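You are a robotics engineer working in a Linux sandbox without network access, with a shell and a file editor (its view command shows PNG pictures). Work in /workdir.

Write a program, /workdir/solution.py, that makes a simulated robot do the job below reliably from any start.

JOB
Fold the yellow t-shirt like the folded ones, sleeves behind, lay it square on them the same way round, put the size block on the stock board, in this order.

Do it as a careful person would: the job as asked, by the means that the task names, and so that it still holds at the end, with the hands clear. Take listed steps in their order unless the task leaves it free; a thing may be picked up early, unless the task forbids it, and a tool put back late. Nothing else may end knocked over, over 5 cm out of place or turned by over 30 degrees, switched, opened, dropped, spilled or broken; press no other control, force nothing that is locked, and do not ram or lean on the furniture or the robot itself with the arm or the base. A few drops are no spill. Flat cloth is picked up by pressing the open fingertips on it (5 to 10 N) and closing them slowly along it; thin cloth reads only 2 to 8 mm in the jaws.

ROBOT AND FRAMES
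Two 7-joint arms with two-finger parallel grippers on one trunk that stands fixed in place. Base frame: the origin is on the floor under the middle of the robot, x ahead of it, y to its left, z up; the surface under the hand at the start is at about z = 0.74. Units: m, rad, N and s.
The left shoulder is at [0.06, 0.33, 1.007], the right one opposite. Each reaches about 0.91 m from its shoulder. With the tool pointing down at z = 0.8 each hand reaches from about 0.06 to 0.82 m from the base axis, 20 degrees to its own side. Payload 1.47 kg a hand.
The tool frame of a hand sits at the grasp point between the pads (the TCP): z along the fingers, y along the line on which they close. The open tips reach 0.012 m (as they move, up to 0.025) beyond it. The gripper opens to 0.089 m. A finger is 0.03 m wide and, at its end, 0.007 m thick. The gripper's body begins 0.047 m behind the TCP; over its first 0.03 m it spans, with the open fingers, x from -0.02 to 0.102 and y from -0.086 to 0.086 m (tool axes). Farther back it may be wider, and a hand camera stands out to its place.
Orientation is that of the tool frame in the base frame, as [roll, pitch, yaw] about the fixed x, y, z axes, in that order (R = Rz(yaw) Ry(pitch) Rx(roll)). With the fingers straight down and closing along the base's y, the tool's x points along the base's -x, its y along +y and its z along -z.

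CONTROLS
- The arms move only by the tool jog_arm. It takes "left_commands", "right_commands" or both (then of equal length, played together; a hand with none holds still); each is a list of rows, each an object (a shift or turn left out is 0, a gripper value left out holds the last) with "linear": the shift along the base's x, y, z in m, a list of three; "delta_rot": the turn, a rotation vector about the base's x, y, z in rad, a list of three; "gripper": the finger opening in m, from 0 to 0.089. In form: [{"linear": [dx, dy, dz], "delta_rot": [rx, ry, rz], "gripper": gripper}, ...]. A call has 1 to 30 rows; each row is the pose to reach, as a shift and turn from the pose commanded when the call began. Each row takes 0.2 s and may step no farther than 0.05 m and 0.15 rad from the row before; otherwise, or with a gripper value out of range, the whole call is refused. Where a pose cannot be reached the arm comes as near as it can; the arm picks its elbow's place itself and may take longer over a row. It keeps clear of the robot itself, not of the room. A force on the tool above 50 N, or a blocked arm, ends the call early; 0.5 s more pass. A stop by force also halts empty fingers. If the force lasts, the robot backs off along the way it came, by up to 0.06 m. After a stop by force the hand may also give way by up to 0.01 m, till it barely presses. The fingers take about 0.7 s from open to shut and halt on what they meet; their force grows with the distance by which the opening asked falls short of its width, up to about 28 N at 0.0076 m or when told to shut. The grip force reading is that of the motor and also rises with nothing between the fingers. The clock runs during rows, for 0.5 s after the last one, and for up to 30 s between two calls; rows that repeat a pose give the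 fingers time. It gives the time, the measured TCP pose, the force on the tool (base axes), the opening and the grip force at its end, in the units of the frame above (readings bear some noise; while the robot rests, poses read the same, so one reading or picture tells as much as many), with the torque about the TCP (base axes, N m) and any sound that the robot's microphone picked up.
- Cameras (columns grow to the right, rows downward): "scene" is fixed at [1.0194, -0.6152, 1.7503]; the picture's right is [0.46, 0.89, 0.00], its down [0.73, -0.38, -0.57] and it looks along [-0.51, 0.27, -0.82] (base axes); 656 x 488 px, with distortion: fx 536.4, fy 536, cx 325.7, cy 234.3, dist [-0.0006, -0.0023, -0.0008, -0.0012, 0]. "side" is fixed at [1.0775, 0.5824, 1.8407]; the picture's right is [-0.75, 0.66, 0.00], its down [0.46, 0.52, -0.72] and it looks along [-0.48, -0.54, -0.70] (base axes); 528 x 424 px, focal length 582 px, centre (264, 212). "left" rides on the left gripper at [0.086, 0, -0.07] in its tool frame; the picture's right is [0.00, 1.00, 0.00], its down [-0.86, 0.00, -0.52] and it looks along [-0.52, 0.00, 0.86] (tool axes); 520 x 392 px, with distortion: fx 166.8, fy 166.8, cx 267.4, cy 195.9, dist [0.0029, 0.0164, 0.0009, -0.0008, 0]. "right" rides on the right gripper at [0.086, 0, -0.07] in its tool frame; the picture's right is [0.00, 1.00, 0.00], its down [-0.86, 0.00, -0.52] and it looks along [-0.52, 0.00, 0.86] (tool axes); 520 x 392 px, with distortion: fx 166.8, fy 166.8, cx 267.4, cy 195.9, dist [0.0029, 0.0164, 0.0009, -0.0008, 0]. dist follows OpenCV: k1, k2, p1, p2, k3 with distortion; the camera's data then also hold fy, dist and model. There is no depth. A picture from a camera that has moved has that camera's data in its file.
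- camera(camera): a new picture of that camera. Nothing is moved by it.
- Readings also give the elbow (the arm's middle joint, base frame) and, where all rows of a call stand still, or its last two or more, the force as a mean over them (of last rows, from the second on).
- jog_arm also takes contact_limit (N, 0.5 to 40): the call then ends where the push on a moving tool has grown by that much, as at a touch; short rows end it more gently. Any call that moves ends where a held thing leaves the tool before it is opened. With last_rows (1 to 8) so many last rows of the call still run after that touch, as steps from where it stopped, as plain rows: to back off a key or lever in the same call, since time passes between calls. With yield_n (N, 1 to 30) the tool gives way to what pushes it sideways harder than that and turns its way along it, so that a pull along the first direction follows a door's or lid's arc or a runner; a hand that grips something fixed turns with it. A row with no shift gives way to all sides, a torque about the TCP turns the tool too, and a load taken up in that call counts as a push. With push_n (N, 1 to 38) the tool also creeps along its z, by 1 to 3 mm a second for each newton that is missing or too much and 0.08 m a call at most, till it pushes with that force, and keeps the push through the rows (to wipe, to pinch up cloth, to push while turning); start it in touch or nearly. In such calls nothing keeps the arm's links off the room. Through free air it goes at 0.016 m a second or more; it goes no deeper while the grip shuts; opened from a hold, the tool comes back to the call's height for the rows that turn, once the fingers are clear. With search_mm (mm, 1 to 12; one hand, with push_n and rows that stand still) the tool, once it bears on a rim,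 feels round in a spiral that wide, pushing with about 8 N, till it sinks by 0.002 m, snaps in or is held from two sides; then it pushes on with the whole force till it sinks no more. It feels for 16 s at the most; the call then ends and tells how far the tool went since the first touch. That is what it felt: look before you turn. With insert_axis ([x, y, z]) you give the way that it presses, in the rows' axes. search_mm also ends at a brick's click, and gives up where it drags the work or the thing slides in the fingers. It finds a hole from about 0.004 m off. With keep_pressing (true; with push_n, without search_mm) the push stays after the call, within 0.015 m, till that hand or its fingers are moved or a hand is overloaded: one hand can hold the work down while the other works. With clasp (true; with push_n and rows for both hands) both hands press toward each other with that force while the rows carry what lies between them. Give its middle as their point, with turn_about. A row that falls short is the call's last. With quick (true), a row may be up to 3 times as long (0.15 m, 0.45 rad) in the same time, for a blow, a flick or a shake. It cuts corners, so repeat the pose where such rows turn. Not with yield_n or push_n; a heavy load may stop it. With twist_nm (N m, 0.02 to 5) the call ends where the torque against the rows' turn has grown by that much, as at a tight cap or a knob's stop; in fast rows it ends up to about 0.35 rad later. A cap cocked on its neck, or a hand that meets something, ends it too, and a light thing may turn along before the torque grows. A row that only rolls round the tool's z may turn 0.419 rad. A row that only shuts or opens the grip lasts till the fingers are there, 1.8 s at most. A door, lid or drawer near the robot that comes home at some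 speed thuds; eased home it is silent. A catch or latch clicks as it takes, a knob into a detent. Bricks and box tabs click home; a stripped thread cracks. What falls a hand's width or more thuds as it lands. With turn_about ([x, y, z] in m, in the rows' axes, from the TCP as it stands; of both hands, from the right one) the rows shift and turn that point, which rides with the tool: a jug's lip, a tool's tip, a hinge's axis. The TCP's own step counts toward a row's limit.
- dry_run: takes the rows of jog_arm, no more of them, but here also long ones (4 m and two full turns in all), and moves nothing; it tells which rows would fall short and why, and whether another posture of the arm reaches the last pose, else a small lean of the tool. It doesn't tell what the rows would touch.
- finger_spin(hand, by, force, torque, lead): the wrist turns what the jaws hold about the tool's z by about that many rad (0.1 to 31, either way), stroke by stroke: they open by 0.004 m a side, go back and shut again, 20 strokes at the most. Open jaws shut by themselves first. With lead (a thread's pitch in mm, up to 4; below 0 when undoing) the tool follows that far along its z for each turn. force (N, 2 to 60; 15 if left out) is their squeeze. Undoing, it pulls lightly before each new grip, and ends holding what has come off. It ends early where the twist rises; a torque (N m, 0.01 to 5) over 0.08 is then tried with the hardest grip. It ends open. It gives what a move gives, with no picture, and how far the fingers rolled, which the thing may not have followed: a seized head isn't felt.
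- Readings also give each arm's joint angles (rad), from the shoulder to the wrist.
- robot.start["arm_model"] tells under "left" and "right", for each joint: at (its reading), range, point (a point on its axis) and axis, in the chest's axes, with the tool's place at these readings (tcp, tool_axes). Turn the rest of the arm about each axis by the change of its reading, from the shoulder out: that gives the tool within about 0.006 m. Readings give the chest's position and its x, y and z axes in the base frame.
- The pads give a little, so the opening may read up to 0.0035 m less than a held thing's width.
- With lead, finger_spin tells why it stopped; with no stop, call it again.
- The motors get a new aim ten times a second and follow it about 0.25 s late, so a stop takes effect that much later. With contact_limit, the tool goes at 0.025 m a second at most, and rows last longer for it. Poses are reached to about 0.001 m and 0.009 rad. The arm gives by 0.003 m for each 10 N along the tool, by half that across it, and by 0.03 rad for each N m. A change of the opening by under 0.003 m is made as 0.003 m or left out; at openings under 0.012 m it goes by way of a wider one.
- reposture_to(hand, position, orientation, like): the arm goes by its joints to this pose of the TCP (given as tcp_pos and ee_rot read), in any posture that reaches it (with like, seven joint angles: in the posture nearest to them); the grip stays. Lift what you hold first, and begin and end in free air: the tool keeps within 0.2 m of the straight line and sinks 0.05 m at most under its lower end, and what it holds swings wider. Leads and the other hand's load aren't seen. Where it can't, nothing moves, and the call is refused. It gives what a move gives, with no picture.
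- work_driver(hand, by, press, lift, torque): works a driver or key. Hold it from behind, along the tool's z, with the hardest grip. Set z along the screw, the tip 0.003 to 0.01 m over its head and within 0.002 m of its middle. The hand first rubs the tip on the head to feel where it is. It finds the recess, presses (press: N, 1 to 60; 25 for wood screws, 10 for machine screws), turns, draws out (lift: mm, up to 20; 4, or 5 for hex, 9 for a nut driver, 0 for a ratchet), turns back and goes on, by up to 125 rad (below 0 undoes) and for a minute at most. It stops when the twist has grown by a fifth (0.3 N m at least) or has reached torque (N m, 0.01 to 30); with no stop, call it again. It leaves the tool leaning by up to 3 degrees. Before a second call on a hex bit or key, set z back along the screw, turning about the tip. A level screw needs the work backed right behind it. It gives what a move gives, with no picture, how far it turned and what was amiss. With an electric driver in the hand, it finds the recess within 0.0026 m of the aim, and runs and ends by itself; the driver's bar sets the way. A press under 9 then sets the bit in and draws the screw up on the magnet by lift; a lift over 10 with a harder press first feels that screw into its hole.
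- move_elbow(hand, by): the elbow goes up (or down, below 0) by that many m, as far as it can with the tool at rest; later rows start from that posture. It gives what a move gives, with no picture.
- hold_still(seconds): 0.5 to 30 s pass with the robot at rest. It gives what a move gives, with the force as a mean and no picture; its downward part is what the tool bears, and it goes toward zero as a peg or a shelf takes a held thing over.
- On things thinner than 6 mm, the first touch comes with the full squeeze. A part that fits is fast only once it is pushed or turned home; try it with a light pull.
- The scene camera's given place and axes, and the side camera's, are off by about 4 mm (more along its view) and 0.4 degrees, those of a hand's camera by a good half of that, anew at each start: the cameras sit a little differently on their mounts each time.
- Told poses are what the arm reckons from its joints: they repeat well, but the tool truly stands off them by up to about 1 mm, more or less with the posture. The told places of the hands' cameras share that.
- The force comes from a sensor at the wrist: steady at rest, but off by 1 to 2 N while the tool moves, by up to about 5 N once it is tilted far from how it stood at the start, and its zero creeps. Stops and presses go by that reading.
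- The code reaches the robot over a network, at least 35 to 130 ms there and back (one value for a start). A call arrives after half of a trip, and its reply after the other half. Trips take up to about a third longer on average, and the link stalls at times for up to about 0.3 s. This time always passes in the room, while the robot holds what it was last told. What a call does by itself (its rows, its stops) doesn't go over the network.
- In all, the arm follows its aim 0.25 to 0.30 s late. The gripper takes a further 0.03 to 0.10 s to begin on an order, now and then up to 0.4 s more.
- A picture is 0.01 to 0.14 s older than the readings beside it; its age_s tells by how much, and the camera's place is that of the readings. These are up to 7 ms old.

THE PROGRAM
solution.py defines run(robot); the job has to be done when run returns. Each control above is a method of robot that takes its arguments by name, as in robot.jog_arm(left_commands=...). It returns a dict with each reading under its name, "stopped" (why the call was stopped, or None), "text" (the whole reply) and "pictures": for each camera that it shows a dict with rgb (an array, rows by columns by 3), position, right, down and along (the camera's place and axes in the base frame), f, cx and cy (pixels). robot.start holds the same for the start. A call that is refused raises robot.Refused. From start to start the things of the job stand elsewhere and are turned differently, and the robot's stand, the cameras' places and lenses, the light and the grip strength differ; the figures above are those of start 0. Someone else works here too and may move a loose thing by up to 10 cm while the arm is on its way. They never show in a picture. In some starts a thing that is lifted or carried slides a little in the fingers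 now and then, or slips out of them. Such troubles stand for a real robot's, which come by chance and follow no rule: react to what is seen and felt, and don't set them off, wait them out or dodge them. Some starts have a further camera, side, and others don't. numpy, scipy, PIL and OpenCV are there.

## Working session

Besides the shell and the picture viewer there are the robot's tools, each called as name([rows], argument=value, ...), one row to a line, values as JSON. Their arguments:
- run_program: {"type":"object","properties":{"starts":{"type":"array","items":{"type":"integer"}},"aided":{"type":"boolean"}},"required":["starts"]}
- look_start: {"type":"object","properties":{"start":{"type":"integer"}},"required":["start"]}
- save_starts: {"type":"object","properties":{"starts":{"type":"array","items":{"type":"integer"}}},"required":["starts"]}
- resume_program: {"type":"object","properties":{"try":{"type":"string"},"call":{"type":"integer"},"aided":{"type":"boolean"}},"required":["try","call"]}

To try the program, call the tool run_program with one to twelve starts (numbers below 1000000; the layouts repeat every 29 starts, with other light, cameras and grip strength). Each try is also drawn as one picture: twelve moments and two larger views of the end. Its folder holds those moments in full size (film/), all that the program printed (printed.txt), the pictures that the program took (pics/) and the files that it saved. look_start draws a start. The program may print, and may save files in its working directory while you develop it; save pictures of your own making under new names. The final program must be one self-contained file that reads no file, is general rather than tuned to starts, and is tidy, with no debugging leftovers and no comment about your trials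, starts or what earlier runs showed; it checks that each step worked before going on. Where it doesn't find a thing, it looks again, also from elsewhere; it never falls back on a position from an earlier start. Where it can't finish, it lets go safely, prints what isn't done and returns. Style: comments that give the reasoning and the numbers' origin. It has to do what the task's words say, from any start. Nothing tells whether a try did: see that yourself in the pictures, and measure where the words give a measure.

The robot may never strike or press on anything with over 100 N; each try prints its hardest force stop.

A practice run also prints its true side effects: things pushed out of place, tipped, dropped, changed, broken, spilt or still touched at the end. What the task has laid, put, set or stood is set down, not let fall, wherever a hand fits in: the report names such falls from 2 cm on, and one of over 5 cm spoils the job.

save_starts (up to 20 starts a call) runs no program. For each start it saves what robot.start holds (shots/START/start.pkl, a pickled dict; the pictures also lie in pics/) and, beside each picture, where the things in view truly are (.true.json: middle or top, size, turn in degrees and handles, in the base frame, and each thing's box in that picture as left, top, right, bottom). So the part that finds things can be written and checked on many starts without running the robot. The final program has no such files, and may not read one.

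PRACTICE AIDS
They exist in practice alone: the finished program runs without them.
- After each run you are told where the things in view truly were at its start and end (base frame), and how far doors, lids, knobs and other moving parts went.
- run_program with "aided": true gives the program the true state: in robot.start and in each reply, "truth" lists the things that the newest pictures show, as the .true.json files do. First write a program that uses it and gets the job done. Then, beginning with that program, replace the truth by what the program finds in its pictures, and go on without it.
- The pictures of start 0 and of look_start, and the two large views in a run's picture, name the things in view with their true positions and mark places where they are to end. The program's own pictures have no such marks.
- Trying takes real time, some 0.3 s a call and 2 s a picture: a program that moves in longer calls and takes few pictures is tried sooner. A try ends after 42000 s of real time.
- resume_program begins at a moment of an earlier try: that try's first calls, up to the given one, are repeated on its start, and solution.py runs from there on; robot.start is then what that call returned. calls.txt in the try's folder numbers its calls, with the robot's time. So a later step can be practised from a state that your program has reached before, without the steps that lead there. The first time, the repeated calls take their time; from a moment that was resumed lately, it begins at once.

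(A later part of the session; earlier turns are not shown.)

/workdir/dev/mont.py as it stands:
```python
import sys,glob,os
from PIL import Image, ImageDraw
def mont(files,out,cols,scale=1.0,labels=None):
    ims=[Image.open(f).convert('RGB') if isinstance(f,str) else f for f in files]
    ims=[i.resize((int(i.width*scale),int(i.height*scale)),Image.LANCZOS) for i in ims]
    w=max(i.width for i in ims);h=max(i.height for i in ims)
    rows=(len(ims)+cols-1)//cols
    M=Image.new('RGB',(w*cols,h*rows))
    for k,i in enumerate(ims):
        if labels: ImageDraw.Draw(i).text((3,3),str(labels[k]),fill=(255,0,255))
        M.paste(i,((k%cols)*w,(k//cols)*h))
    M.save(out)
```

run_program(starts=[13,3,7,19,11,18,26,10,2,5,20,21], aided=true)

```text
start 13: the program ran to its end; ended at 129 s after 84 calls; force stops 0; side effects: none; picture: runs/008_start13/film.png
truly, at the start (base frame, m): yellow t-shirt middle [0.619, -0.255, 0.742], its own corners (two of the hem, then the upper outer ends) [[0.845, -0.081, 0.742], [0.857, -0.413, 0.742], [0.513, -0.512, 0.743], [0.495, -0.007, 0.742]], the middle of its top edge [0.417, -0.262, 0.742], 100% lying open; size block middle [0.512, 0.136, 0.751], turned -95.0 degrees; stock board top [0.58, -0.665, 0.745], turned -90.0 degrees; folded yellow t-shirt middle [0.616, -0.663, 0.776], turned -89.0 degrees; stock board middle [0.58, -0.665, 0.742], turned -90.0 degrees; folded yellow t-shirt middle [0.623, -0.668, 0.755], turned -91.0 degrees; plywood shirt bin middle [0.753, 0.104, 0.765], turned -95.0 degrees
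truly, at the end (base frame, m): yellow t-shirt middle [0.574, -0.428, 0.756], its own corners (two of the hem, then the upper outer ends) [[0.598, -0.29, 0.756], [0.631, -0.307, 0.757], [0.644, -0.44, 0.751], [0.604, -0.428, 0.748]], the middle of its top edge [0.642, -0.406, 0.756], 31% lying open; size block middle [0.512, 0.136, 0.751], turned -95.0 degrees; stock board top [0.58, -0.665, 0.745], turned -90.0 degrees; folded yellow t-shirt middle [0.616, -0.663, 0.776], turned -89.0 degrees; folded yellow t-shirt middle [0.623, -0.668, 0.755], turned -91.0 degrees; stock board middle [0.58, -0.665, 0.742], turned -90.0 degrees

start 3: the program ran to its end; ended at 156 s after 100 calls; force stops 0; side effects: none; picture: runs/008_start3/film.png
truly, at the start (base frame, m): yellow t-shirt middle [0.632, -0.255, 0.742], its own corners (two of the hem, then the upper outer ends) [[0.397, -0.418, 0.742], [0.403, -0.085, 0.742], [0.751, -0.005, 0.743], [0.743, -0.509, 0.742]], the middle of its top edge [0.834, -0.258, 0.742], 100% lying open; size block middle [0.517, 0.131, 0.751], turned -114.0 degrees; stock board top [0.58, -0.665, 0.745], turned -90.0 degrees; folded yellow t-shirt middle [0.616, -0.663, 0.776], turned -89.0 degrees; stock board middle [0.58, -0.665, 0.742], turned -90.0 degrees; folded yellow t-shirt middle [0.623, -0.668, 0.755], turned -91.0 degrees; plywood shirt bin middle [0.752, 0.141, 0.765], turned -97.0 degrees
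truly, at the end (base frame, m): yellow t-shirt middle [0.599, -0.649, 0.799], its own corners (two of the hem, then the upper outer ends) [[0.696, -0.574, 0.796], [0.692, -0.657, 0.795], [0.63, -0.594, 0.801], [0.633, -0.714, 0.804]], the middle of its top edge [0.702, -0.64, 0.79], 25% lying open; size block middle [0.459, -0.67, 0.756], turned -89.0 degrees; stock board top [0.58, -0.665, 0.745], turned -90.0 degrees; stock board middle [0.58, -0.665, 0.742], turned -90.0 degrees; folded yellow t-shirt middle [0.616, -0.663, 0.776], turned -89.0 degrees; folded yellow t-shirt middle [0.623, -0.668, 0.755], turned -91.0 degrees

start 7: the program ran to its end; ended at 156 s after 100 calls; force stops 0; side effects: none; picture: runs/008_start7/film.png
truly, at the start (base frame, m): yellow t-shirt middle [0.632, -0.255, 0.742], its own corners (two of the hem, then the upper outer ends) [[0.39, -0.407, 0.742], [0.411, -0.074, 0.742], [0.763, -0.011, 0.743], [0.73, -0.515, 0.742]], the middle of its top edge [0.834, -0.268, 0.742], 100% lying open; size block middle [0.482, 0.118, 0.751], turned -103.0 degrees; stock board top [0.58, -0.665, 0.745], turned -90.0 degrees; folded yellow t-shirt middle [0.616, -0.663, 0.776], turned -89.0 degrees; stock board middle [0.58, -0.665, 0.742], turned -90.0 degrees; folded yellow t-shirt middle [0.623, -0.668, 0.755], turned -91.0 degrees; plywood shirt bin middle [0.755, 0.131, 0.765], turned -91.0 degrees
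truly, at the end (base frame, m): yellow t-shirt middle [0.607, -0.647, 0.799], its own corners (two of the hem, then the upper outer ends) [[0.698, -0.626, 0.802], [0.691, -0.668, 0.796], [0.635, -0.618, 0.801], [0.65, -0.692, 0.804]], the middle of its top edge [0.718, -0.649, 0.793], 26% lying open; size block middle [0.462, -0.672, 0.756], turned -179.0 degrees; stock board middle [0.58, -0.665, 0.742], turned -90.0 degrees; folded yellow t-shirt middle [0.616, -0.663, 0.776], turned -89.0 degrees; folded yellow t-shirt middle [0.623, -0.668, 0.755], turned -91.0 degrees; plywood shirt bin middle [0.755, 0.131, 0.765], turned -91.0 degrees

start 19: the program ran to its end; ended at 132 s after 87 calls; force stops 0; side effects: none; picture: runs/008_start19/film.png
truly, at the start (base frame, m): yellow t-shirt middle [0.619, -0.255, 0.742], its own corners (two of the hem, then the upper outer ends) [[0.859, -0.1, 0.742], [0.843, -0.432, 0.742], [0.492, -0.501, 0.743], [0.517, 0.003, 0.742]], the middle of its top edge [0.417, -0.245, 0.742], 100% lying open; size block middle [0.49, 0.164, 0.751], turned -60.0 degrees; stock board top [0.58, -0.665, 0.745], turned -90.0 degrees; folded yellow t-shirt middle [0.616, -0.663, 0.776], turned -89.0 degrees; stock board middle [0.58, -0.665, 0.742], turned -90.0 degrees; folded yellow t-shirt middle [0.623, -0.668, 0.755], turned -91.0 degrees
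truly, at the end (base frame, m): yellow t-shirt middle [0.592, -0.479, 0.761], its own corners (two of the hem, then the upper outer ends) [[0.673, -0.372, 0.742], [0.692, -0.484, 0.75], [0.599, -0.521, 0.76], [0.636, -0.506, 0.786]], the middle of its top edge [0.68, -0.464, 0.749], 24% lying open; size block middle [0.49, 0.164, 0.751], turned -60.0 degrees; stock board top [0.58, -0.665, 0.745], turned -90.0 degrees; folded yellow t-shirt middle [0.616, -0.663, 0.776], turned -89.0 degrees; folded yellow t-shirt middle [0.623, -0.668, 0.755], turned -91.0 degrees; stock board middle [0.58, -0.665, 0.742], turned -90.0 degrees

start 11: the program ran to its end; ended at 171 s after 106 calls; force stops 0; side effects: none; picture: runs/008_start11/film.png
truly, at the start (base frame, m): yellow t-shirt middle [0.619, -0.254, 0.742], its own corners (two of the hem, then the upper outer ends) [[0.87, -0.117, 0.742], [0.829, -0.448, 0.742], [0.475, -0.491, 0.743], [0.536, 0.01, 0.742]], the middle of its top edge [0.418, -0.23, 0.742], 100% lying open; size block middle [0.513, 0.14, 0.751], turned -96.0 degrees; stock board top [0.578, -0.681, 0.745], turned -91.0 degrees; folded yellow t-shirt middle [0.613, -0.68, 0.776], turned -90.0 degrees; stock board middle [0.578, -0.681, 0.742], turned -91.0 degrees; folded yellow t-shirt middle [0.621, -0.685, 0.755], turned -92.0 degrees
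truly, at the end (base frame, m): yellow t-shirt middle [0.604, -0.661, 0.798], its own corners (two of the hem, then the upper outer ends) [[0.708, -0.562, 0.759], [0.692, -0.677, 0.799], [0.628, -0.688, 0.796], [0.632, -0.706, 0.801]], the middle of its top edge [0.709, -0.669, 0.791], 26% lying open; size block middle [0.456, -0.684, 0.756], turned -179.0 degrees; stock board middle [0.578, -0.681, 0.742], turned -91.0 degrees; folded yellow t-shirt middle [0.613, -0.68, 0.776], turned -90.0 degrees; folded yellow t-shirt middle [0.621, -0.685, 0.755], turned -92.0 degrees

start 18: the program ran to its end; ended at 150 s after 97 calls; force stops 0; side effects: none; picture: runs/008_start18/film.png
truly, at the start (base frame, m): yellow t-shirt middle [0.632, -0.255, 0.742], its own corners (two of the hem, then the upper outer ends) [[0.394, -0.412, 0.742], [0.407, -0.08, 0.742], [0.756, -0.008, 0.743], [0.737, -0.512, 0.742]], the middle of its top edge [0.834, -0.263, 0.742], 100% lying open; size block middle [0.479, 0.115, 0.751], turned -87.0 degrees; stock board top [0.58, -0.697, 0.745], turned -92.0 degrees
truly, at the end (base frame, m): yellow t-shirt middle [0.6, -0.638, 0.785], its own corners (two of the hem, then the upper outer ends) [[0.632, -0.514, 0.757], [0.671, -0.533, 0.762], [0.613, -0.768, 0.792], [0.663, -0.585, 0.774]], the middle of its top edge [0.703, -0.676, 0.788], 35% lying open; size block middle [0.459, -0.697, 0.756], turned 179.0 degrees; stock board middle [0.58, -0.697, 0.742], turned -92.0 degrees; folded yellow t-shirt middle [0.615, -0.697, 0.776], turned -92.0 degrees; folded yellow t-shirt middle [0.623, -0.703, 0.755], turned -93.0 degrees

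start 26: the program ran to its end; ended at 164 s after 108 calls; force stops 0; side effects: none; picture: runs/008_start26/film.png
truly, at the start (base frame, m): yellow t-shirt middle [0.619, -0.355, 0.742], its own corners (two of the hem, then the upper outer ends) [[0.838, -0.172, 0.742], [0.863, -0.504, 0.742], [0.524, -0.616, 0.743], [0.485, -0.112, 0.742]], the middle of its top edge [0.417, -0.371, 0.742], 100% lying open; size block middle [0.509, 0.042, 0.751], turned -86.0 degrees; stock board top [0.58, -0.765, 0.745], turned -90.0 degrees
truly, at the end (base frame, m): yellow t-shirt middle [0.601, -0.731, 0.788], its own corners (two of the hem, then the upper outer ends) [[0.695, -0.614, 0.742], [0.687, -0.782, 0.791], [0.639, -0.716, 0.798], [0.607, -0.622, 0.741]], the middle of its top edge [0.705, -0.745, 0.788], 35% lying open; size block middle [0.461, -0.779, 0.756], turned -89.0 degrees; stock board middle [0.58, -0.765, 0.742], turned -90.0 degrees; folded yellow t-shirt middle [0.616, -0.763, 0.776], turned -89.0 degrees; folded yellow t-shirt middle [0.623, -0.768, 0.755], turned -91.0 degrees; plywood shirt bin middle [0.73, 0.015, 0.765], turned -100.0 degrees

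start 10: the program ran to its end; ended at 169 s after 106 calls; force stops 0; side effects: none; picture: runs/008_start10/film.png
truly, at the start (base frame, m): yellow t-shirt middle [0.582, -0.354, 0.742], its own corners (two of the hem, then the upper outer ends) [[0.382, -0.558, 0.742], [0.325, -0.23, 0.742], [0.652, -0.086, 0.743], [0.738, -0.583, 0.742]], the middle of its top edge [0.781, -0.319, 0.742], 100% lying open; size block middle [0.441, 0.012, 0.751], turned -83.0 degrees; stock board top [0.526, -0.807, 0.745], turned -84.0 degrees; plywood shirt bin middle [0.708, 0.049, 0.765], turned -88.0 degrees; folded yellow t-shirt middle [0.561, -0.801, 0.776], turned -83.0 degrees; folded yellow t-shirt middle [0.571, -0.8, 0.755], turned -84.0 degrees; stock board middle [0.526, -0.807, 0.742], turned -84.0 degrees
truly, at the end (base frame, m): yellow t-shirt middle [0.551, -0.777, 0.791], its own corners (two of the hem, then the upper outer ends) [[0.643, -0.679, 0.769], [0.647, -0.824, 0.794], [0.569, -0.734, 0.792], [0.603, -0.71, 0.794]], the middle of its top edge [0.657, -0.774, 0.788], 30% lying open; size block middle [0.405, -0.823, 0.756], turned -172.0 degrees; stock board top [0.526, -0.807, 0.745], turned -84.0 degrees; stock board middle [0.526, -0.807, 0.742], turned -84.0 degrees; folded yellow t-shirt middle [0.562, -0.804, 0.776], turned -82.0 degrees; folded yellow t-shirt middle [0.571, -0.8, 0.755], turned -84.0 degrees; plywood shirt bin middle [0.708, 0.049, 0.765], turned -88.0 degrees

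start 2: the program ran to its end; ended at 156 s after 100 calls; force stops 0; side effects: none; picture: runs/008_start2/film.png
truly, at the start (base frame, m): yellow t-shirt middle [0.669, -0.155, 0.742], its own corners (two of the hem, then the upper outer ends) [[0.896, 0.018, 0.742], [0.905, -0.315, 0.742], [0.561, -0.411, 0.743], [0.547, 0.094, 0.742]], the middle of its top edge [0.467, -0.161, 0.742], 100% lying open; size block middle [0.533, 0.214, 0.751], turned -72.0 degrees; stock board top [0.63, -0.565, 0.745], turned -90.0 degrees; folded yellow t-shirt middle [0.666, -0.563, 0.776], turned -89.0 degrees; stock board middle [0.63, -0.565, 0.742], turned -90.0 degrees; folded yellow t-shirt middle [0.673, -0.568, 0.755], turned -91.0 degrees
truly, at the end (base frame, m): yellow t-shirt middle [0.658, -0.55, 0.799], its own corners (two of the hem, then the upper outer ends) [[0.738, -0.52, 0.796], [0.732, -0.572, 0.796], [0.702, -0.503, 0.797], [0.684, -0.59, 0.804]], the middle of its top edge [0.772, -0.555, 0.788], 27% lying open; size block middle [0.508, -0.569, 0.756], turned -179.0 degrees; stock board middle [0.63, -0.565, 0.742], turned -90.0 degrees; folded yellow t-shirt middle [0.666, -0.563, 0.776], turned -89.0 degrees; folded yellow t-shirt middle [0.673, -0.568, 0.755], turned -91.0 degrees

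start 5: the program ran to its end; ended at 177 s after 112 calls; force stops 0; side effects: none; picture: runs/008_start5/film.png
truly, at the start (base frame, m): yellow t-shirt middle [0.682, -0.255, 0.742], its own corners (two of the hem, then the upper outer ends) [[0.444, -0.414, 0.742], [0.456, -0.081, 0.742], [0.805, -0.007, 0.743], [0.788, -0.512, 0.742]], the middle of its top edge [0.884, -0.262, 0.742], 100% lying open; size block middle [0.545, 0.134, 0.751], turned -92.0 degrees; stock board top [0.629, -0.693, 0.745], turned -84.0 degrees; plywood shirt bin middle [0.805, 0.14, 0.765], turned -87.0 degrees; folded yellow t-shirt middle [0.664, -0.687, 0.776], turned -83.0 degrees; stock board middle [0.629, -0.693, 0.742], turned -84.0 degrees; folded yellow t-shirt middle [0.674, -0.686, 0.755], turned -84.0 degrees
truly, at the end (base frame, m): yellow t-shirt middle [0.648, -0.679, 0.794], its own corners (two of the hem, then the upper outer ends) [[0.711, -0.529, 0.742], [0.745, -0.689, 0.796], [0.672, -0.773, 0.787], [0.682, -0.719, 0.804]], the middle of its top edge [0.75, -0.654, 0.791], 31% lying open; size block middle [0.51, -0.734, 0.756], turned -173.0 degrees; stock board top [0.629, -0.693, 0.745], turned -84.0 degrees; stock board middle [0.629, -0.693, 0.742], turned -84.0 degrees; folded yellow t-shirt middle [0.664, -0.687, 0.776], turned -83.0 degrees; folded yellow t-shirt middle [0.675, -0.686, 0.755], turned -84.0 degrees

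start 20: the program ran to its end; ended at 162 s after 103 calls; force stops 0; side effects: none; picture: runs/008_start20/film.png
truly, at the start (base frame, m): yellow t-shirt middle [0.619, -0.305, 0.742], its own corners (two of the hem, then the upper outer ends) [[0.845, -0.13, 0.742], [0.857, -0.463, 0.742], [0.514, -0.562, 0.743], [0.495, -0.057, 0.742]], the middle of its top edge [0.417, -0.313, 0.742], 100% lying open; size block middle [0.479, 0.069, 0.751], turned -111.0 degrees; stock board top [0.581, -0.732, 0.745], turned -99.0 degrees; plywood shirt bin middle [0.767, 0.075, 0.765], turned -98.0 degrees; folded yellow t-shirt middle [0.616, -0.736, 0.776], turned -99.0 degrees; stock board middle [0.581, -0.732, 0.742], turned -99.0 degrees; folded yellow t-shirt middle [0.623, -0.749, 0.755], turned -100.0 degrees
truly, at the end (base frame, m): yellow t-shirt middle [0.605, -0.67, 0.782], its own corners (two of the hem, then the upper outer ends) [[0.645, -0.547, 0.75], [0.695, -0.583, 0.755], [0.605, -0.799, 0.788], [0.663, -0.631, 0.764]], the middle of its top edge [0.701, -0.711, 0.788], 34% lying open; size block middle [0.462, -0.717, 0.756], turned 172.0 degrees; stock board middle [0.581, -0.732, 0.742], turned -99.0 degrees; folded yellow t-shirt middle [0.616, -0.736, 0.776], turned -99.0 degrees; folded yellow t-shirt middle [0.623, -0.749, 0.755], turned -100.0 degrees

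start 21: the program ran to its end; ended at 152 s after 97 calls; force stops 0; side effects: none; picture: runs/008_start21/film.png
truly, at the start (base frame, m): yellow t-shirt middle [0.669, -0.206, 0.742], its own corners (two of the hem, then the upper outer ends) [[0.868, -0.001, 0.742], [0.927, -0.329, 0.742], [0.601, -0.475, 0.743], [0.512, 0.022, 0.742]], the middle of its top edge [0.47, -0.242, 0.742], 100% lying open; size block middle [0.565, 0.21, 0.751], turned -82.0 degrees; stock board top [0.63, -0.615, 0.745], turned -90.0 degrees; plywood shirt bin middle [0.731, 0.154, 0.765], turned -89.0 degrees; folded yellow t-shirt middle [0.666, -0.613, 0.776], turned -89.0 degrees; stock board middle [0.63, -0.615, 0.742], turned -90.0 degrees; folded yellow t-shirt middle [0.673, -0.618, 0.755], turned -91.0 degrees
truly, at the end (base frame, m): yellow t-shirt middle [0.654, -0.579, 0.791], its own corners (two of the hem, then the upper outer ends) [[0.685, -0.427, 0.758], [0.72, -0.464, 0.749], [0.715, -0.57, 0.798], [0.672, -0.653, 0.796]], the middle of its top edge [0.683, -0.693, 0.819], 33% lying open; size block middle [0.509, -0.618, 0.756], turned -88.0 degrees; stock board middle [0.63, -0.615, 0.742], turned -90.0 degrees; folded yellow t-shirt middle [0.666, -0.613, 0.776], turned -89.0 degrees; folded yellow t-shirt middle [0.673, -0.618, 0.755], turned -91.0 degrees
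```

```bash
cd /workdir; ls runs | grep 008; cat runs/008_start3/log.txt; echo; cat runs/008_start13/log.txt; cat dev/sv.py
```

```text
008_start10
008_start11
008_start13
008_start18
008_start19
008_start2
008_start20
008_start21
008_start26
008_start3
008_start5
008_start7
[0 0s] 3 hem_in=0.034 tip_in=0.025 side_wipe=0 sh_in=0.03 spread=0 hang=0.13 carry_in=0.032 open_out=0.018
[4 3s] pile F(0.612,-0.662,0.9) 0.224 0.181
[4 3s] survey F(0.617,-0.245,359.0) 0.456 [0.114,0.259] [-0.223,0.163] 0.338
[4 3s] stroke 127.000 5
[10 15s] open F(0.627,-0.280,314.5) F(0.617,-0.279,315.3) [0.001,0.004,0.007]
[10 15s] stroke 97.638 0
[16 26s] open F(0.627,-0.280,270.0) F(0.620,-0.280,270.6) [0.002,0.006,0.009]
[18 28s] hover left [6.004,-15.322] [5.046,-10.591] 174 [0.001,0.001]
[19 28s] hover right [9.861,-13.725] [7.822,-13.269] 164 [0.001,0.002]
[21 33s] pinched l [0.493,-0.093,0.743] F[-2, 1, 6] w0.0036 r [0.396,-0.405,0.742] F[-1, 0, 4] w0.0023
[23 35s] far half F(0.486,-0.292,270.6) F(0.484,-0.290,270.4) [0.001,0.004,0.006]
[24 39s] folded over l [0.443,-0.087,0.755] F[0, 0, 0] w0.0036 r [0.525,-0.398,0.755] F[0, 0, 0] w0.0023
[28 43s] far half F(0.484,-0.290,270.4) F(0.484,-0.289,270.1) [0.002,0.005,0.007]
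[28 43s] near crease [0.086,0.098] [0.092,0.092,0.094,0.094,0.094,0.094,0.096,0.097,0.097,0.097,0.097,0.095]
[30 46s] hover left [-2.562,-4.021] [-2.219,1.862] 189 [0.001,0.001]
[31 46s] hover right [-1.797,0.5] [-1.297,0.599] 156 [0.001,0.002]
[33 50s] pinched l [0.616,-0.086,0.743] F[1, 0, 6] w0.0075 r [0.722,-0.395,0.741] F[1, 0, 5] w0.0021
[34 54s] folded over l [0.512,-0.081,0.75] F[0, 0, 1] w0.0031 r [0.435,-0.395,0.75] F[-1, 0, -1] w0.0021
[38 58s] folded F(0.483,-0.287,270.1) F(0.479,-0.283,272.2) 0.446 [0.175,0.177,0.179,0.18,0.179,0.18,0.182,0.182,0.182,0.181,0.181,0.179]
[44 69s] folded F(0.551,-0.275,225.0) F(0.549,-0.275,227.9) 0.444 [0.176,0.177,0.176,0.174,0.172,0.173,0.175,0.176,0.176,0.177,0.177,0.177]
[50 80s] folded F(0.601,-0.145,180.0) F(0.600,-0.150,180.6) 0.440 [0.174,0.176,0.176,0.172,0.172,0.172,0.172,0.174,0.174,0.172,0.172,0.172]
[55 87s] pinched l [0.418,-0.086,0.746] F[-1, 0, 6] w0.0029 r [0.42,-0.218,0.744] F[-2, 0, 6] w0.0068
[56 89s] dragged l [0.24,-0.086,0.783] F[0, 0, 0] w0.0029 r [0.241,-0.221,0.783] F[0, 0, 0] w0.0031
[57 89s] hem -0.043 -0.042 -0.004 {'left': '[0.181,-0.066]', 'right': '[0.181,0.066]'}
[58 94s] folded over l [0.624,-0.08,0.763] F[0, 0, 1] w0.0029 r [0.626,-0.212,0.764] F[0, 0, 1] w0.0031
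[62 98s] folded F(0.542,-0.150,0.6) F(0.547,-0.145,0.3) 0.222 [0.174,0.174,0.174,0.174,0.174,0.174,0.176,0.176,0.174,0.174,0.176,0.176]
[65 103s] pile F(0.611,-0.662,0.9) 0.223 0.181
[67 107s] BUNDLE F(0.554,-0.143,-0.0) 0.223 [0.177,0.175,0.173,0.174,0.175,0.176,0.176,0.176,0.176,0.174,0.174,0.174]
[70 112s] pinched l [0.33,0.363,0.96] F[0, 0, 0] w0.0195 r [0.555,-0.202,0.749] F[0, -3, 8] w0.0075
[77 122s] laid l [0.33,0.363,0.96] F[0, 0, 0] w0.0195 r [0.614,-0.722,0.801] F[0, 1, 1] w0.0047
[80 125s] ON PILE [-0.007,0.008] 0.982 0.224 [0.169,0.173,0.177,0.179,0.182,0.182,0.186,0.188,0.187,0.185,0.185,0.186]
[82 127s] spot F(0.457,-0.670,0.9) 0.045 [-0.154,-0.005]
[86 133s] block [0.515,0.13,0.74] [51.21,31.514] 66.801 [[0.005,20.0],[0.003,20.0]]
[91 140s] block gripped l [0.33,0.363,0.96] F[0, 0, 0] w0.0195 r [0.514,0.13,0.749] F[0, 0, -1] w0.0499
[93 147s] STOP stopped in row 6 (right hand): the force on the tool changed by as much as was asked; the commanded pose now lies on the row's line, as far along as the tool got
[93 147s] block set l [0.33,0.363,0.96] F[0, 0, 0] w0.0195 r [0.457,-0.67,0.75] F[0, 0, 0] w0.0499
[100 156s] Traceback (most recent call last):
  File "solution.py", line 781, in run
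    job.put_block(); job.draw_back(); SNAP("side")
    ~~~~~~~~~~~~~^^
  File "solution.py", line 733, in put_block
    place = self.find_block()
  File "solution.py", line 663, in find_block
    raise GiveUp("the size block is not to be seen")
<run_path>.GiveUp: the size block is not to be seen

[100 156s] end real 3507.040

[0 0s] 13 hem_in=0.027 tip_in=0.025 side_wipe=0 sh_in=0.03 spread=0 hang=0.17 carry_in=0.032 open_out=0
[4 3s] pile F(0.616,-0.663,1.4) 0.223 0.183
[4 3s] survey F(0.628,-0.257,182.1) 0.449 [0.114,0.257] [-0.221,0.164] 0.342
[4 3s] stroke 127 25
[10 15s] open F(0.629,-0.292,226.0) F(0.631,-0.292,224.7) [0.001,0.008,0.013]
[10 15s] stroke 127 15
[16 27s] open F(0.629,-0.292,270.0) F(0.628,-0.294,269.2) [0.001,0.007,0.009]
[18 30s] hover left [-2.265,-5.435] [-2.599,1.79] 190 [0.001,0.001]
[19 30s] hover right [0.781,0.097] [0.408,0.835] 162 [0.001,0.001]
[21 34s] pinched l [0.49,-0.095,0.742] F[-2, 0, 6] w0.0036 r [0.394,-0.399,0.741] F[-2, 0, 4] w0.0024
[23 37s] far half F(0.483,-0.292,269.2) F(0.483,-0.293,269.0) [0.001,0.002,0.003]
[24 40s] folded over l [0.453,-0.091,0.755] F[0, 0, 0] w0.0036 r [0.518,-0.403,0.755] F[0, 0, 0] w0.0024
[28 44s] far half F(0.483,-0.293,269.0) F(0.484,-0.293,269.0) [0.001,0.002,0.003]
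[28 44s] near crease [0.086,0.098] [0.091,0.093,0.092,0.092,0.093,0.093,0.094,0.094,0.093,0.094,0.094,0.094]
[30 48s] hover left [-0.256,-1.167] [-0.166,-0.792] 194 [0.001,0.001]
[31 48s] hover right [1.866,-2.835] [1.935,-3.002] 191 [0.001,0.002]
[33 52s] pinched l [0.629,-0.094,0.742] F[2, 0, 5] w0.0060 r [0.72,-0.408,0.739] F[1, 0, 5] w0.0020
[34 56s] folded over l [0.513,-0.092,0.75] F[0, 0, 0] w0.0041 r [0.441,-0.402,0.751] F[0, 0, 0] w0.0020
[38 60s] folded F(0.485,-0.295,269.0) F(0.485,-0.293,270.3) 0.447 [0.174,0.176,0.176,0.176,0.178,0.178,0.182,0.182,0.182,0.182,0.182,0.182]
[44 71s] folded F(0.546,-0.287,225.0) F(0.547,-0.288,226.6) 0.445 [0.176,0.178,0.177,0.175,0.176,0.177,0.176,0.177,0.177,0.18,0.182,0.182]
[50 83s] folded F(0.596,-0.157,180.0) F(0.596,-0.161,180.4) 0.440 [0.176,0.178,0.18,0.176,0.178,0.178,0.178,0.178,0.176,0.178,0.176,0.178]
[55 90s] pinched l [0.414,-0.094,0.745] F[-2, 0, 6] w0.0008 r [0.416,-0.233,0.745] F[-2, 0, 6] w0.0024
[56 92s] dragged l [0.241,-0.094,0.781] F[0, 0, 0] w0.0008 r [0.242,-0.234,0.783] F[0, 0, 0] w0.0020
[57 92s] hem -0.051 -0.046 0.017 {'left': '[0.181,-0.068]', 'right': '[0.18,0.07]'}
[58 96s] STOP stopped in row 15 (left hand): the held thing left the tool; the commanded pose is now the measured one
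[58 96s] folded over l [0.58,-0.108,0.837] F[0, 0, 0] w0.0000 r [0.579,-0.247,0.836] F[0, 0, 0] w0.0020
[60 98s] ASTRAY left [0.615,-0.104,0.931] [0.605,-0.103,0.866] ['right hand out of reach, approached as far as the arm can: row 3 (row 3: joint 6 at its end (1 is at the shoulder); short by 0.023 m and 0.0 rad)']
[60 98s] ASTRAY right [0.618,-0.248,0.93] [0.585,-0.249,0.865] ['right hand out of reach, approached as far as the arm can: row 3 (row 3: joint 6 at its end (1 is at the shoulder); short by 0.023 m and 0.0 rad)']
[62 101s] folded F(0.546,-0.161,0.4) F(0.527,-0.180,-4.5) 0.245 [0.173,0.174,0.175,0.175,0.175,0.174,0.179,0.183,0.187,0.193,0.193,0.173]
[65 106s] pile F(0.616,-0.663,1.9) 0.223 0.183
[67 109s] BUNDLE F(0.530,-0.178,-6.3) 0.239 [0.177,0.177,0.174,0.173,0.173,0.176,0.18,0.186,0.19,0.193,0.198,0.199]
[70 115s] pinched l [0.33,0.364,0.961] F[0, 0, 0] w0.0200 r [0.524,-0.239,0.752] F[-1, -2, 8] w0.0080
[71 118s] ASTRAY right [0.614,-0.576,0.999] [0.589,-0.43,0.96] ['right hand out of reach, approached as far as the arm can: row 13 (row 13: joint 6, 7 at its end (1 is at the shoulder); short by 0.019 m and 0.0 rad)']
[74 119s] ASTRAY right [0.617,-0.674,0.889] [0.588,-0.439,0.956] ['right hand out of reach, approached as far as the arm can: row 1 (row 1: joint 6, 7 at its end (1 is at the shoulder); short by 0.01 m and 0.0 rad)']
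[77 121s] ASTRAY right [0.619,-0.724,0.829] [0.588,-0.456,0.948] ['right hand out of reach, approached as far as the arm can: row 2 (row 2: joint 6, 7 at its end (1 is at the shoulder); short by 0.02 m and 0.0 rad)']
[77 121s] laid l [0.33,0.364,0.961] F[0, 0, 0] w0.0200 r [0.589,-0.456,0.923] F[0, 0, 0] w0.0076
[78 122s] ASTRAY right [0.589,-0.471,1.027] [0.587,-0.457,0.952] ['right hand out of reach, approached as far as the arm can: row 4 (row 4: joint 6, 7 at its end (1 is at the shoulder); short by 0.028 m and 0.0 rad)']
[79 124s] ASTRAY right [0.558,-0.628,1.012] [0.585,-0.468,0.956] ['right hand out of reach, approached as far as the arm can: row 2 (row 2: joint 6, 7 at its end (1 is at the shoulder); short by 0.052 m and 0.157 rad)']
[80 125s] ASTRAY left [0.33,0.434,1.005] [0.33,0.398,0.995] ['right hand out of reach, approached as far as the arm can: row 1 (row 1: joint 6, 7 at its end (1 is at the shoulder); short by 0.031 m and 0.0 rad)']
[80 125s] ASTRAY right [0.585,-0.538,0.976] [0.583,-0.472,0.957] ['right hand out of reach, approached as far as the arm can: row 1 (row 1: joint 6, 7 at its end (1 is at the shoulder); short by 0.031 m and 0.0 rad)']
[81 126s] ASTRAY right [0.558,-0.628,1.012] [0.58,-0.482,0.96] ['right hand out of reach, approached as far as the arm can: row 2 (row 2: joint 6, 7 at its end (1 is at the shoulder); short by 0.045 m and 0.14 rad)']
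[82 127s] ASTRAY left [0.33,0.468,1.015] [0.33,0.433,1.005] ['right hand out of reach, approached as far as the arm can: row 1 (row 1: joint 6, 7 at its end (1 is at the shoulder); short by 0.032 m and 0.0 rad)']
[82 127s] ASTRAY right [0.58,-0.552,0.98] [0.579,-0.487,0.962] ['right hand out of reach, approached as far as the arm can: row 1 (row 1: joint 6, 7 at its end (1 is at the shoulder); short by 0.032 m and 0.0 rad)']
[83 128s] ASTRAY right [0.558,-0.628,1.012] [0.576,-0.495,0.963] ['right hand out of reach, approached as far as the arm can: row 2 (row 2: joint 6, 7 at its end (1 is at the shoulder); short by 0.041 m and 0.14 rad)']
[84 129s] ASTRAY left [0.33,0.503,1.025] [0.33,0.468,1.014] ['right hand out of reach, approached as far as the arm can: row 1 (row 1: joint 6, 7 at its end (1 is at the shoulder); short by 0.032 m and 0.0 rad)']
[84 129s] ASTRAY right [0.576,-0.565,0.983] [0.575,-0.499,0.965] ['right hand out of reach, approached as far as the arm can: row 1 (row 1: joint 6, 7 at its end (1 is at the shoulder); short by 0.032 m and 0.0 rad)']
[84 129s] Traceback (most recent call last):
  File "solution.py", line 780, in run
    job.lay_on_pile(bundle[0])
    ~~~~~~~~~~~~~~~^^^^^^^^^^^
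  File "solution.py", line 647, in lay_on_pile
    patch = TopView(self.from_above("right", pile.origin, 0.36), PILE + 0.012, pile.origin, 0.25, 0.001).cloth_at(pile.origin)
                    ~~~~~~~~~~~~~~~^^^^^^^^^^^^^^^^^^^^^^^^^^^^
  File "solution.py", line 397, in from_above
    arms.fly({hand: (place + distance * UP - rot @ (0.086, 0, -0.082), rot, 0.089)}, 0.14)
    ~~~~~~~~^^^^^^^^^^^^^^^^^^^^^^^^^^^^^^^^^^^^^^^^^^^^^^^^^^^^^^^^^^^^^^^^^^^^^^^^^^^^^^
  File "solution.py", line 350, in fly
    raise GiveUp("a hand does not get to its place")
<run_path>.GiveUp: a hand does not get to its place

[84 129s] end real 3193.277
"""sv.py RUN cam idx[,idx..] start... : the idx-th pictures of a camera as top views -> dev/m2.png. env BOX RES Z COLS RAW"""
import sys,glob,os; sys.path.insert(0,'/workdir/dev')
from mont import mont
from geo import *
from PIL import Image
run,cam,idx=sys.argv[1:4]; idx=[int(k) for k in idx.split(',')]
box=eval(os.environ.get('BOX','(0.26,0.86,-0.33,0.30)')); res=float(os.environ.get('RES',0.0016)); z=float(os.environ.get('Z',0.745))
ims=[];labs=[]
for st in sys.argv[4:]:
    d=f'/workdir/runs/{run}_start{st}'; fs=sorted(glob.glob(f'{d}/pics/*_{cam}.png'))
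    T=truth(int(st)%29); y0=[t for t in T if t['name']=='yellow t-shirt'][0]['centre'][1]; x0=0
    if os.environ.get('PILE'): b=[t for t in T if t['name']=='stock board'][0]; x0,y0=b.get('top',b.get('centre'))[:2]; x0+=0.036
    for k in idx:
        if k>=len(fs): ims.append(Image.new('RGB',(10,10))); labs.append(''); continue
        c=loadpic(fs[k])
        if os.environ.get('RAW'):
            im=Image.fromarray(c['rgb']); cr=eval(os.environ['RAW']); im=im.crop(cr[:4]); im=im.resize((int(im.width*cr[4]),int(im.height*cr[4])),Image.LANCZOS)
        else:
            B=(box[0]+x0,box[1]+x0,box[2]+y0,box[3]+y0); a=ortho(c,z,*B,res).copy()
            for x in np.arange(0.2,1.05,0.1):
                for y in np.arange(-1.0,0.35,0.1): cv2.circle(a,(int(round((B[3]-y)/res)),int(round((B[1]-x)/res))),1,(0,255,255),-1)
            im=Image.fromarray(a)
        ims.append(im); labs.append(f'{st}/{os.path.basename(fs[k])[:3]} #{k}')
mont(ims,'/workdir/dev/m2.png',int(os.environ.get('COLS',4)),labels=labs)
```

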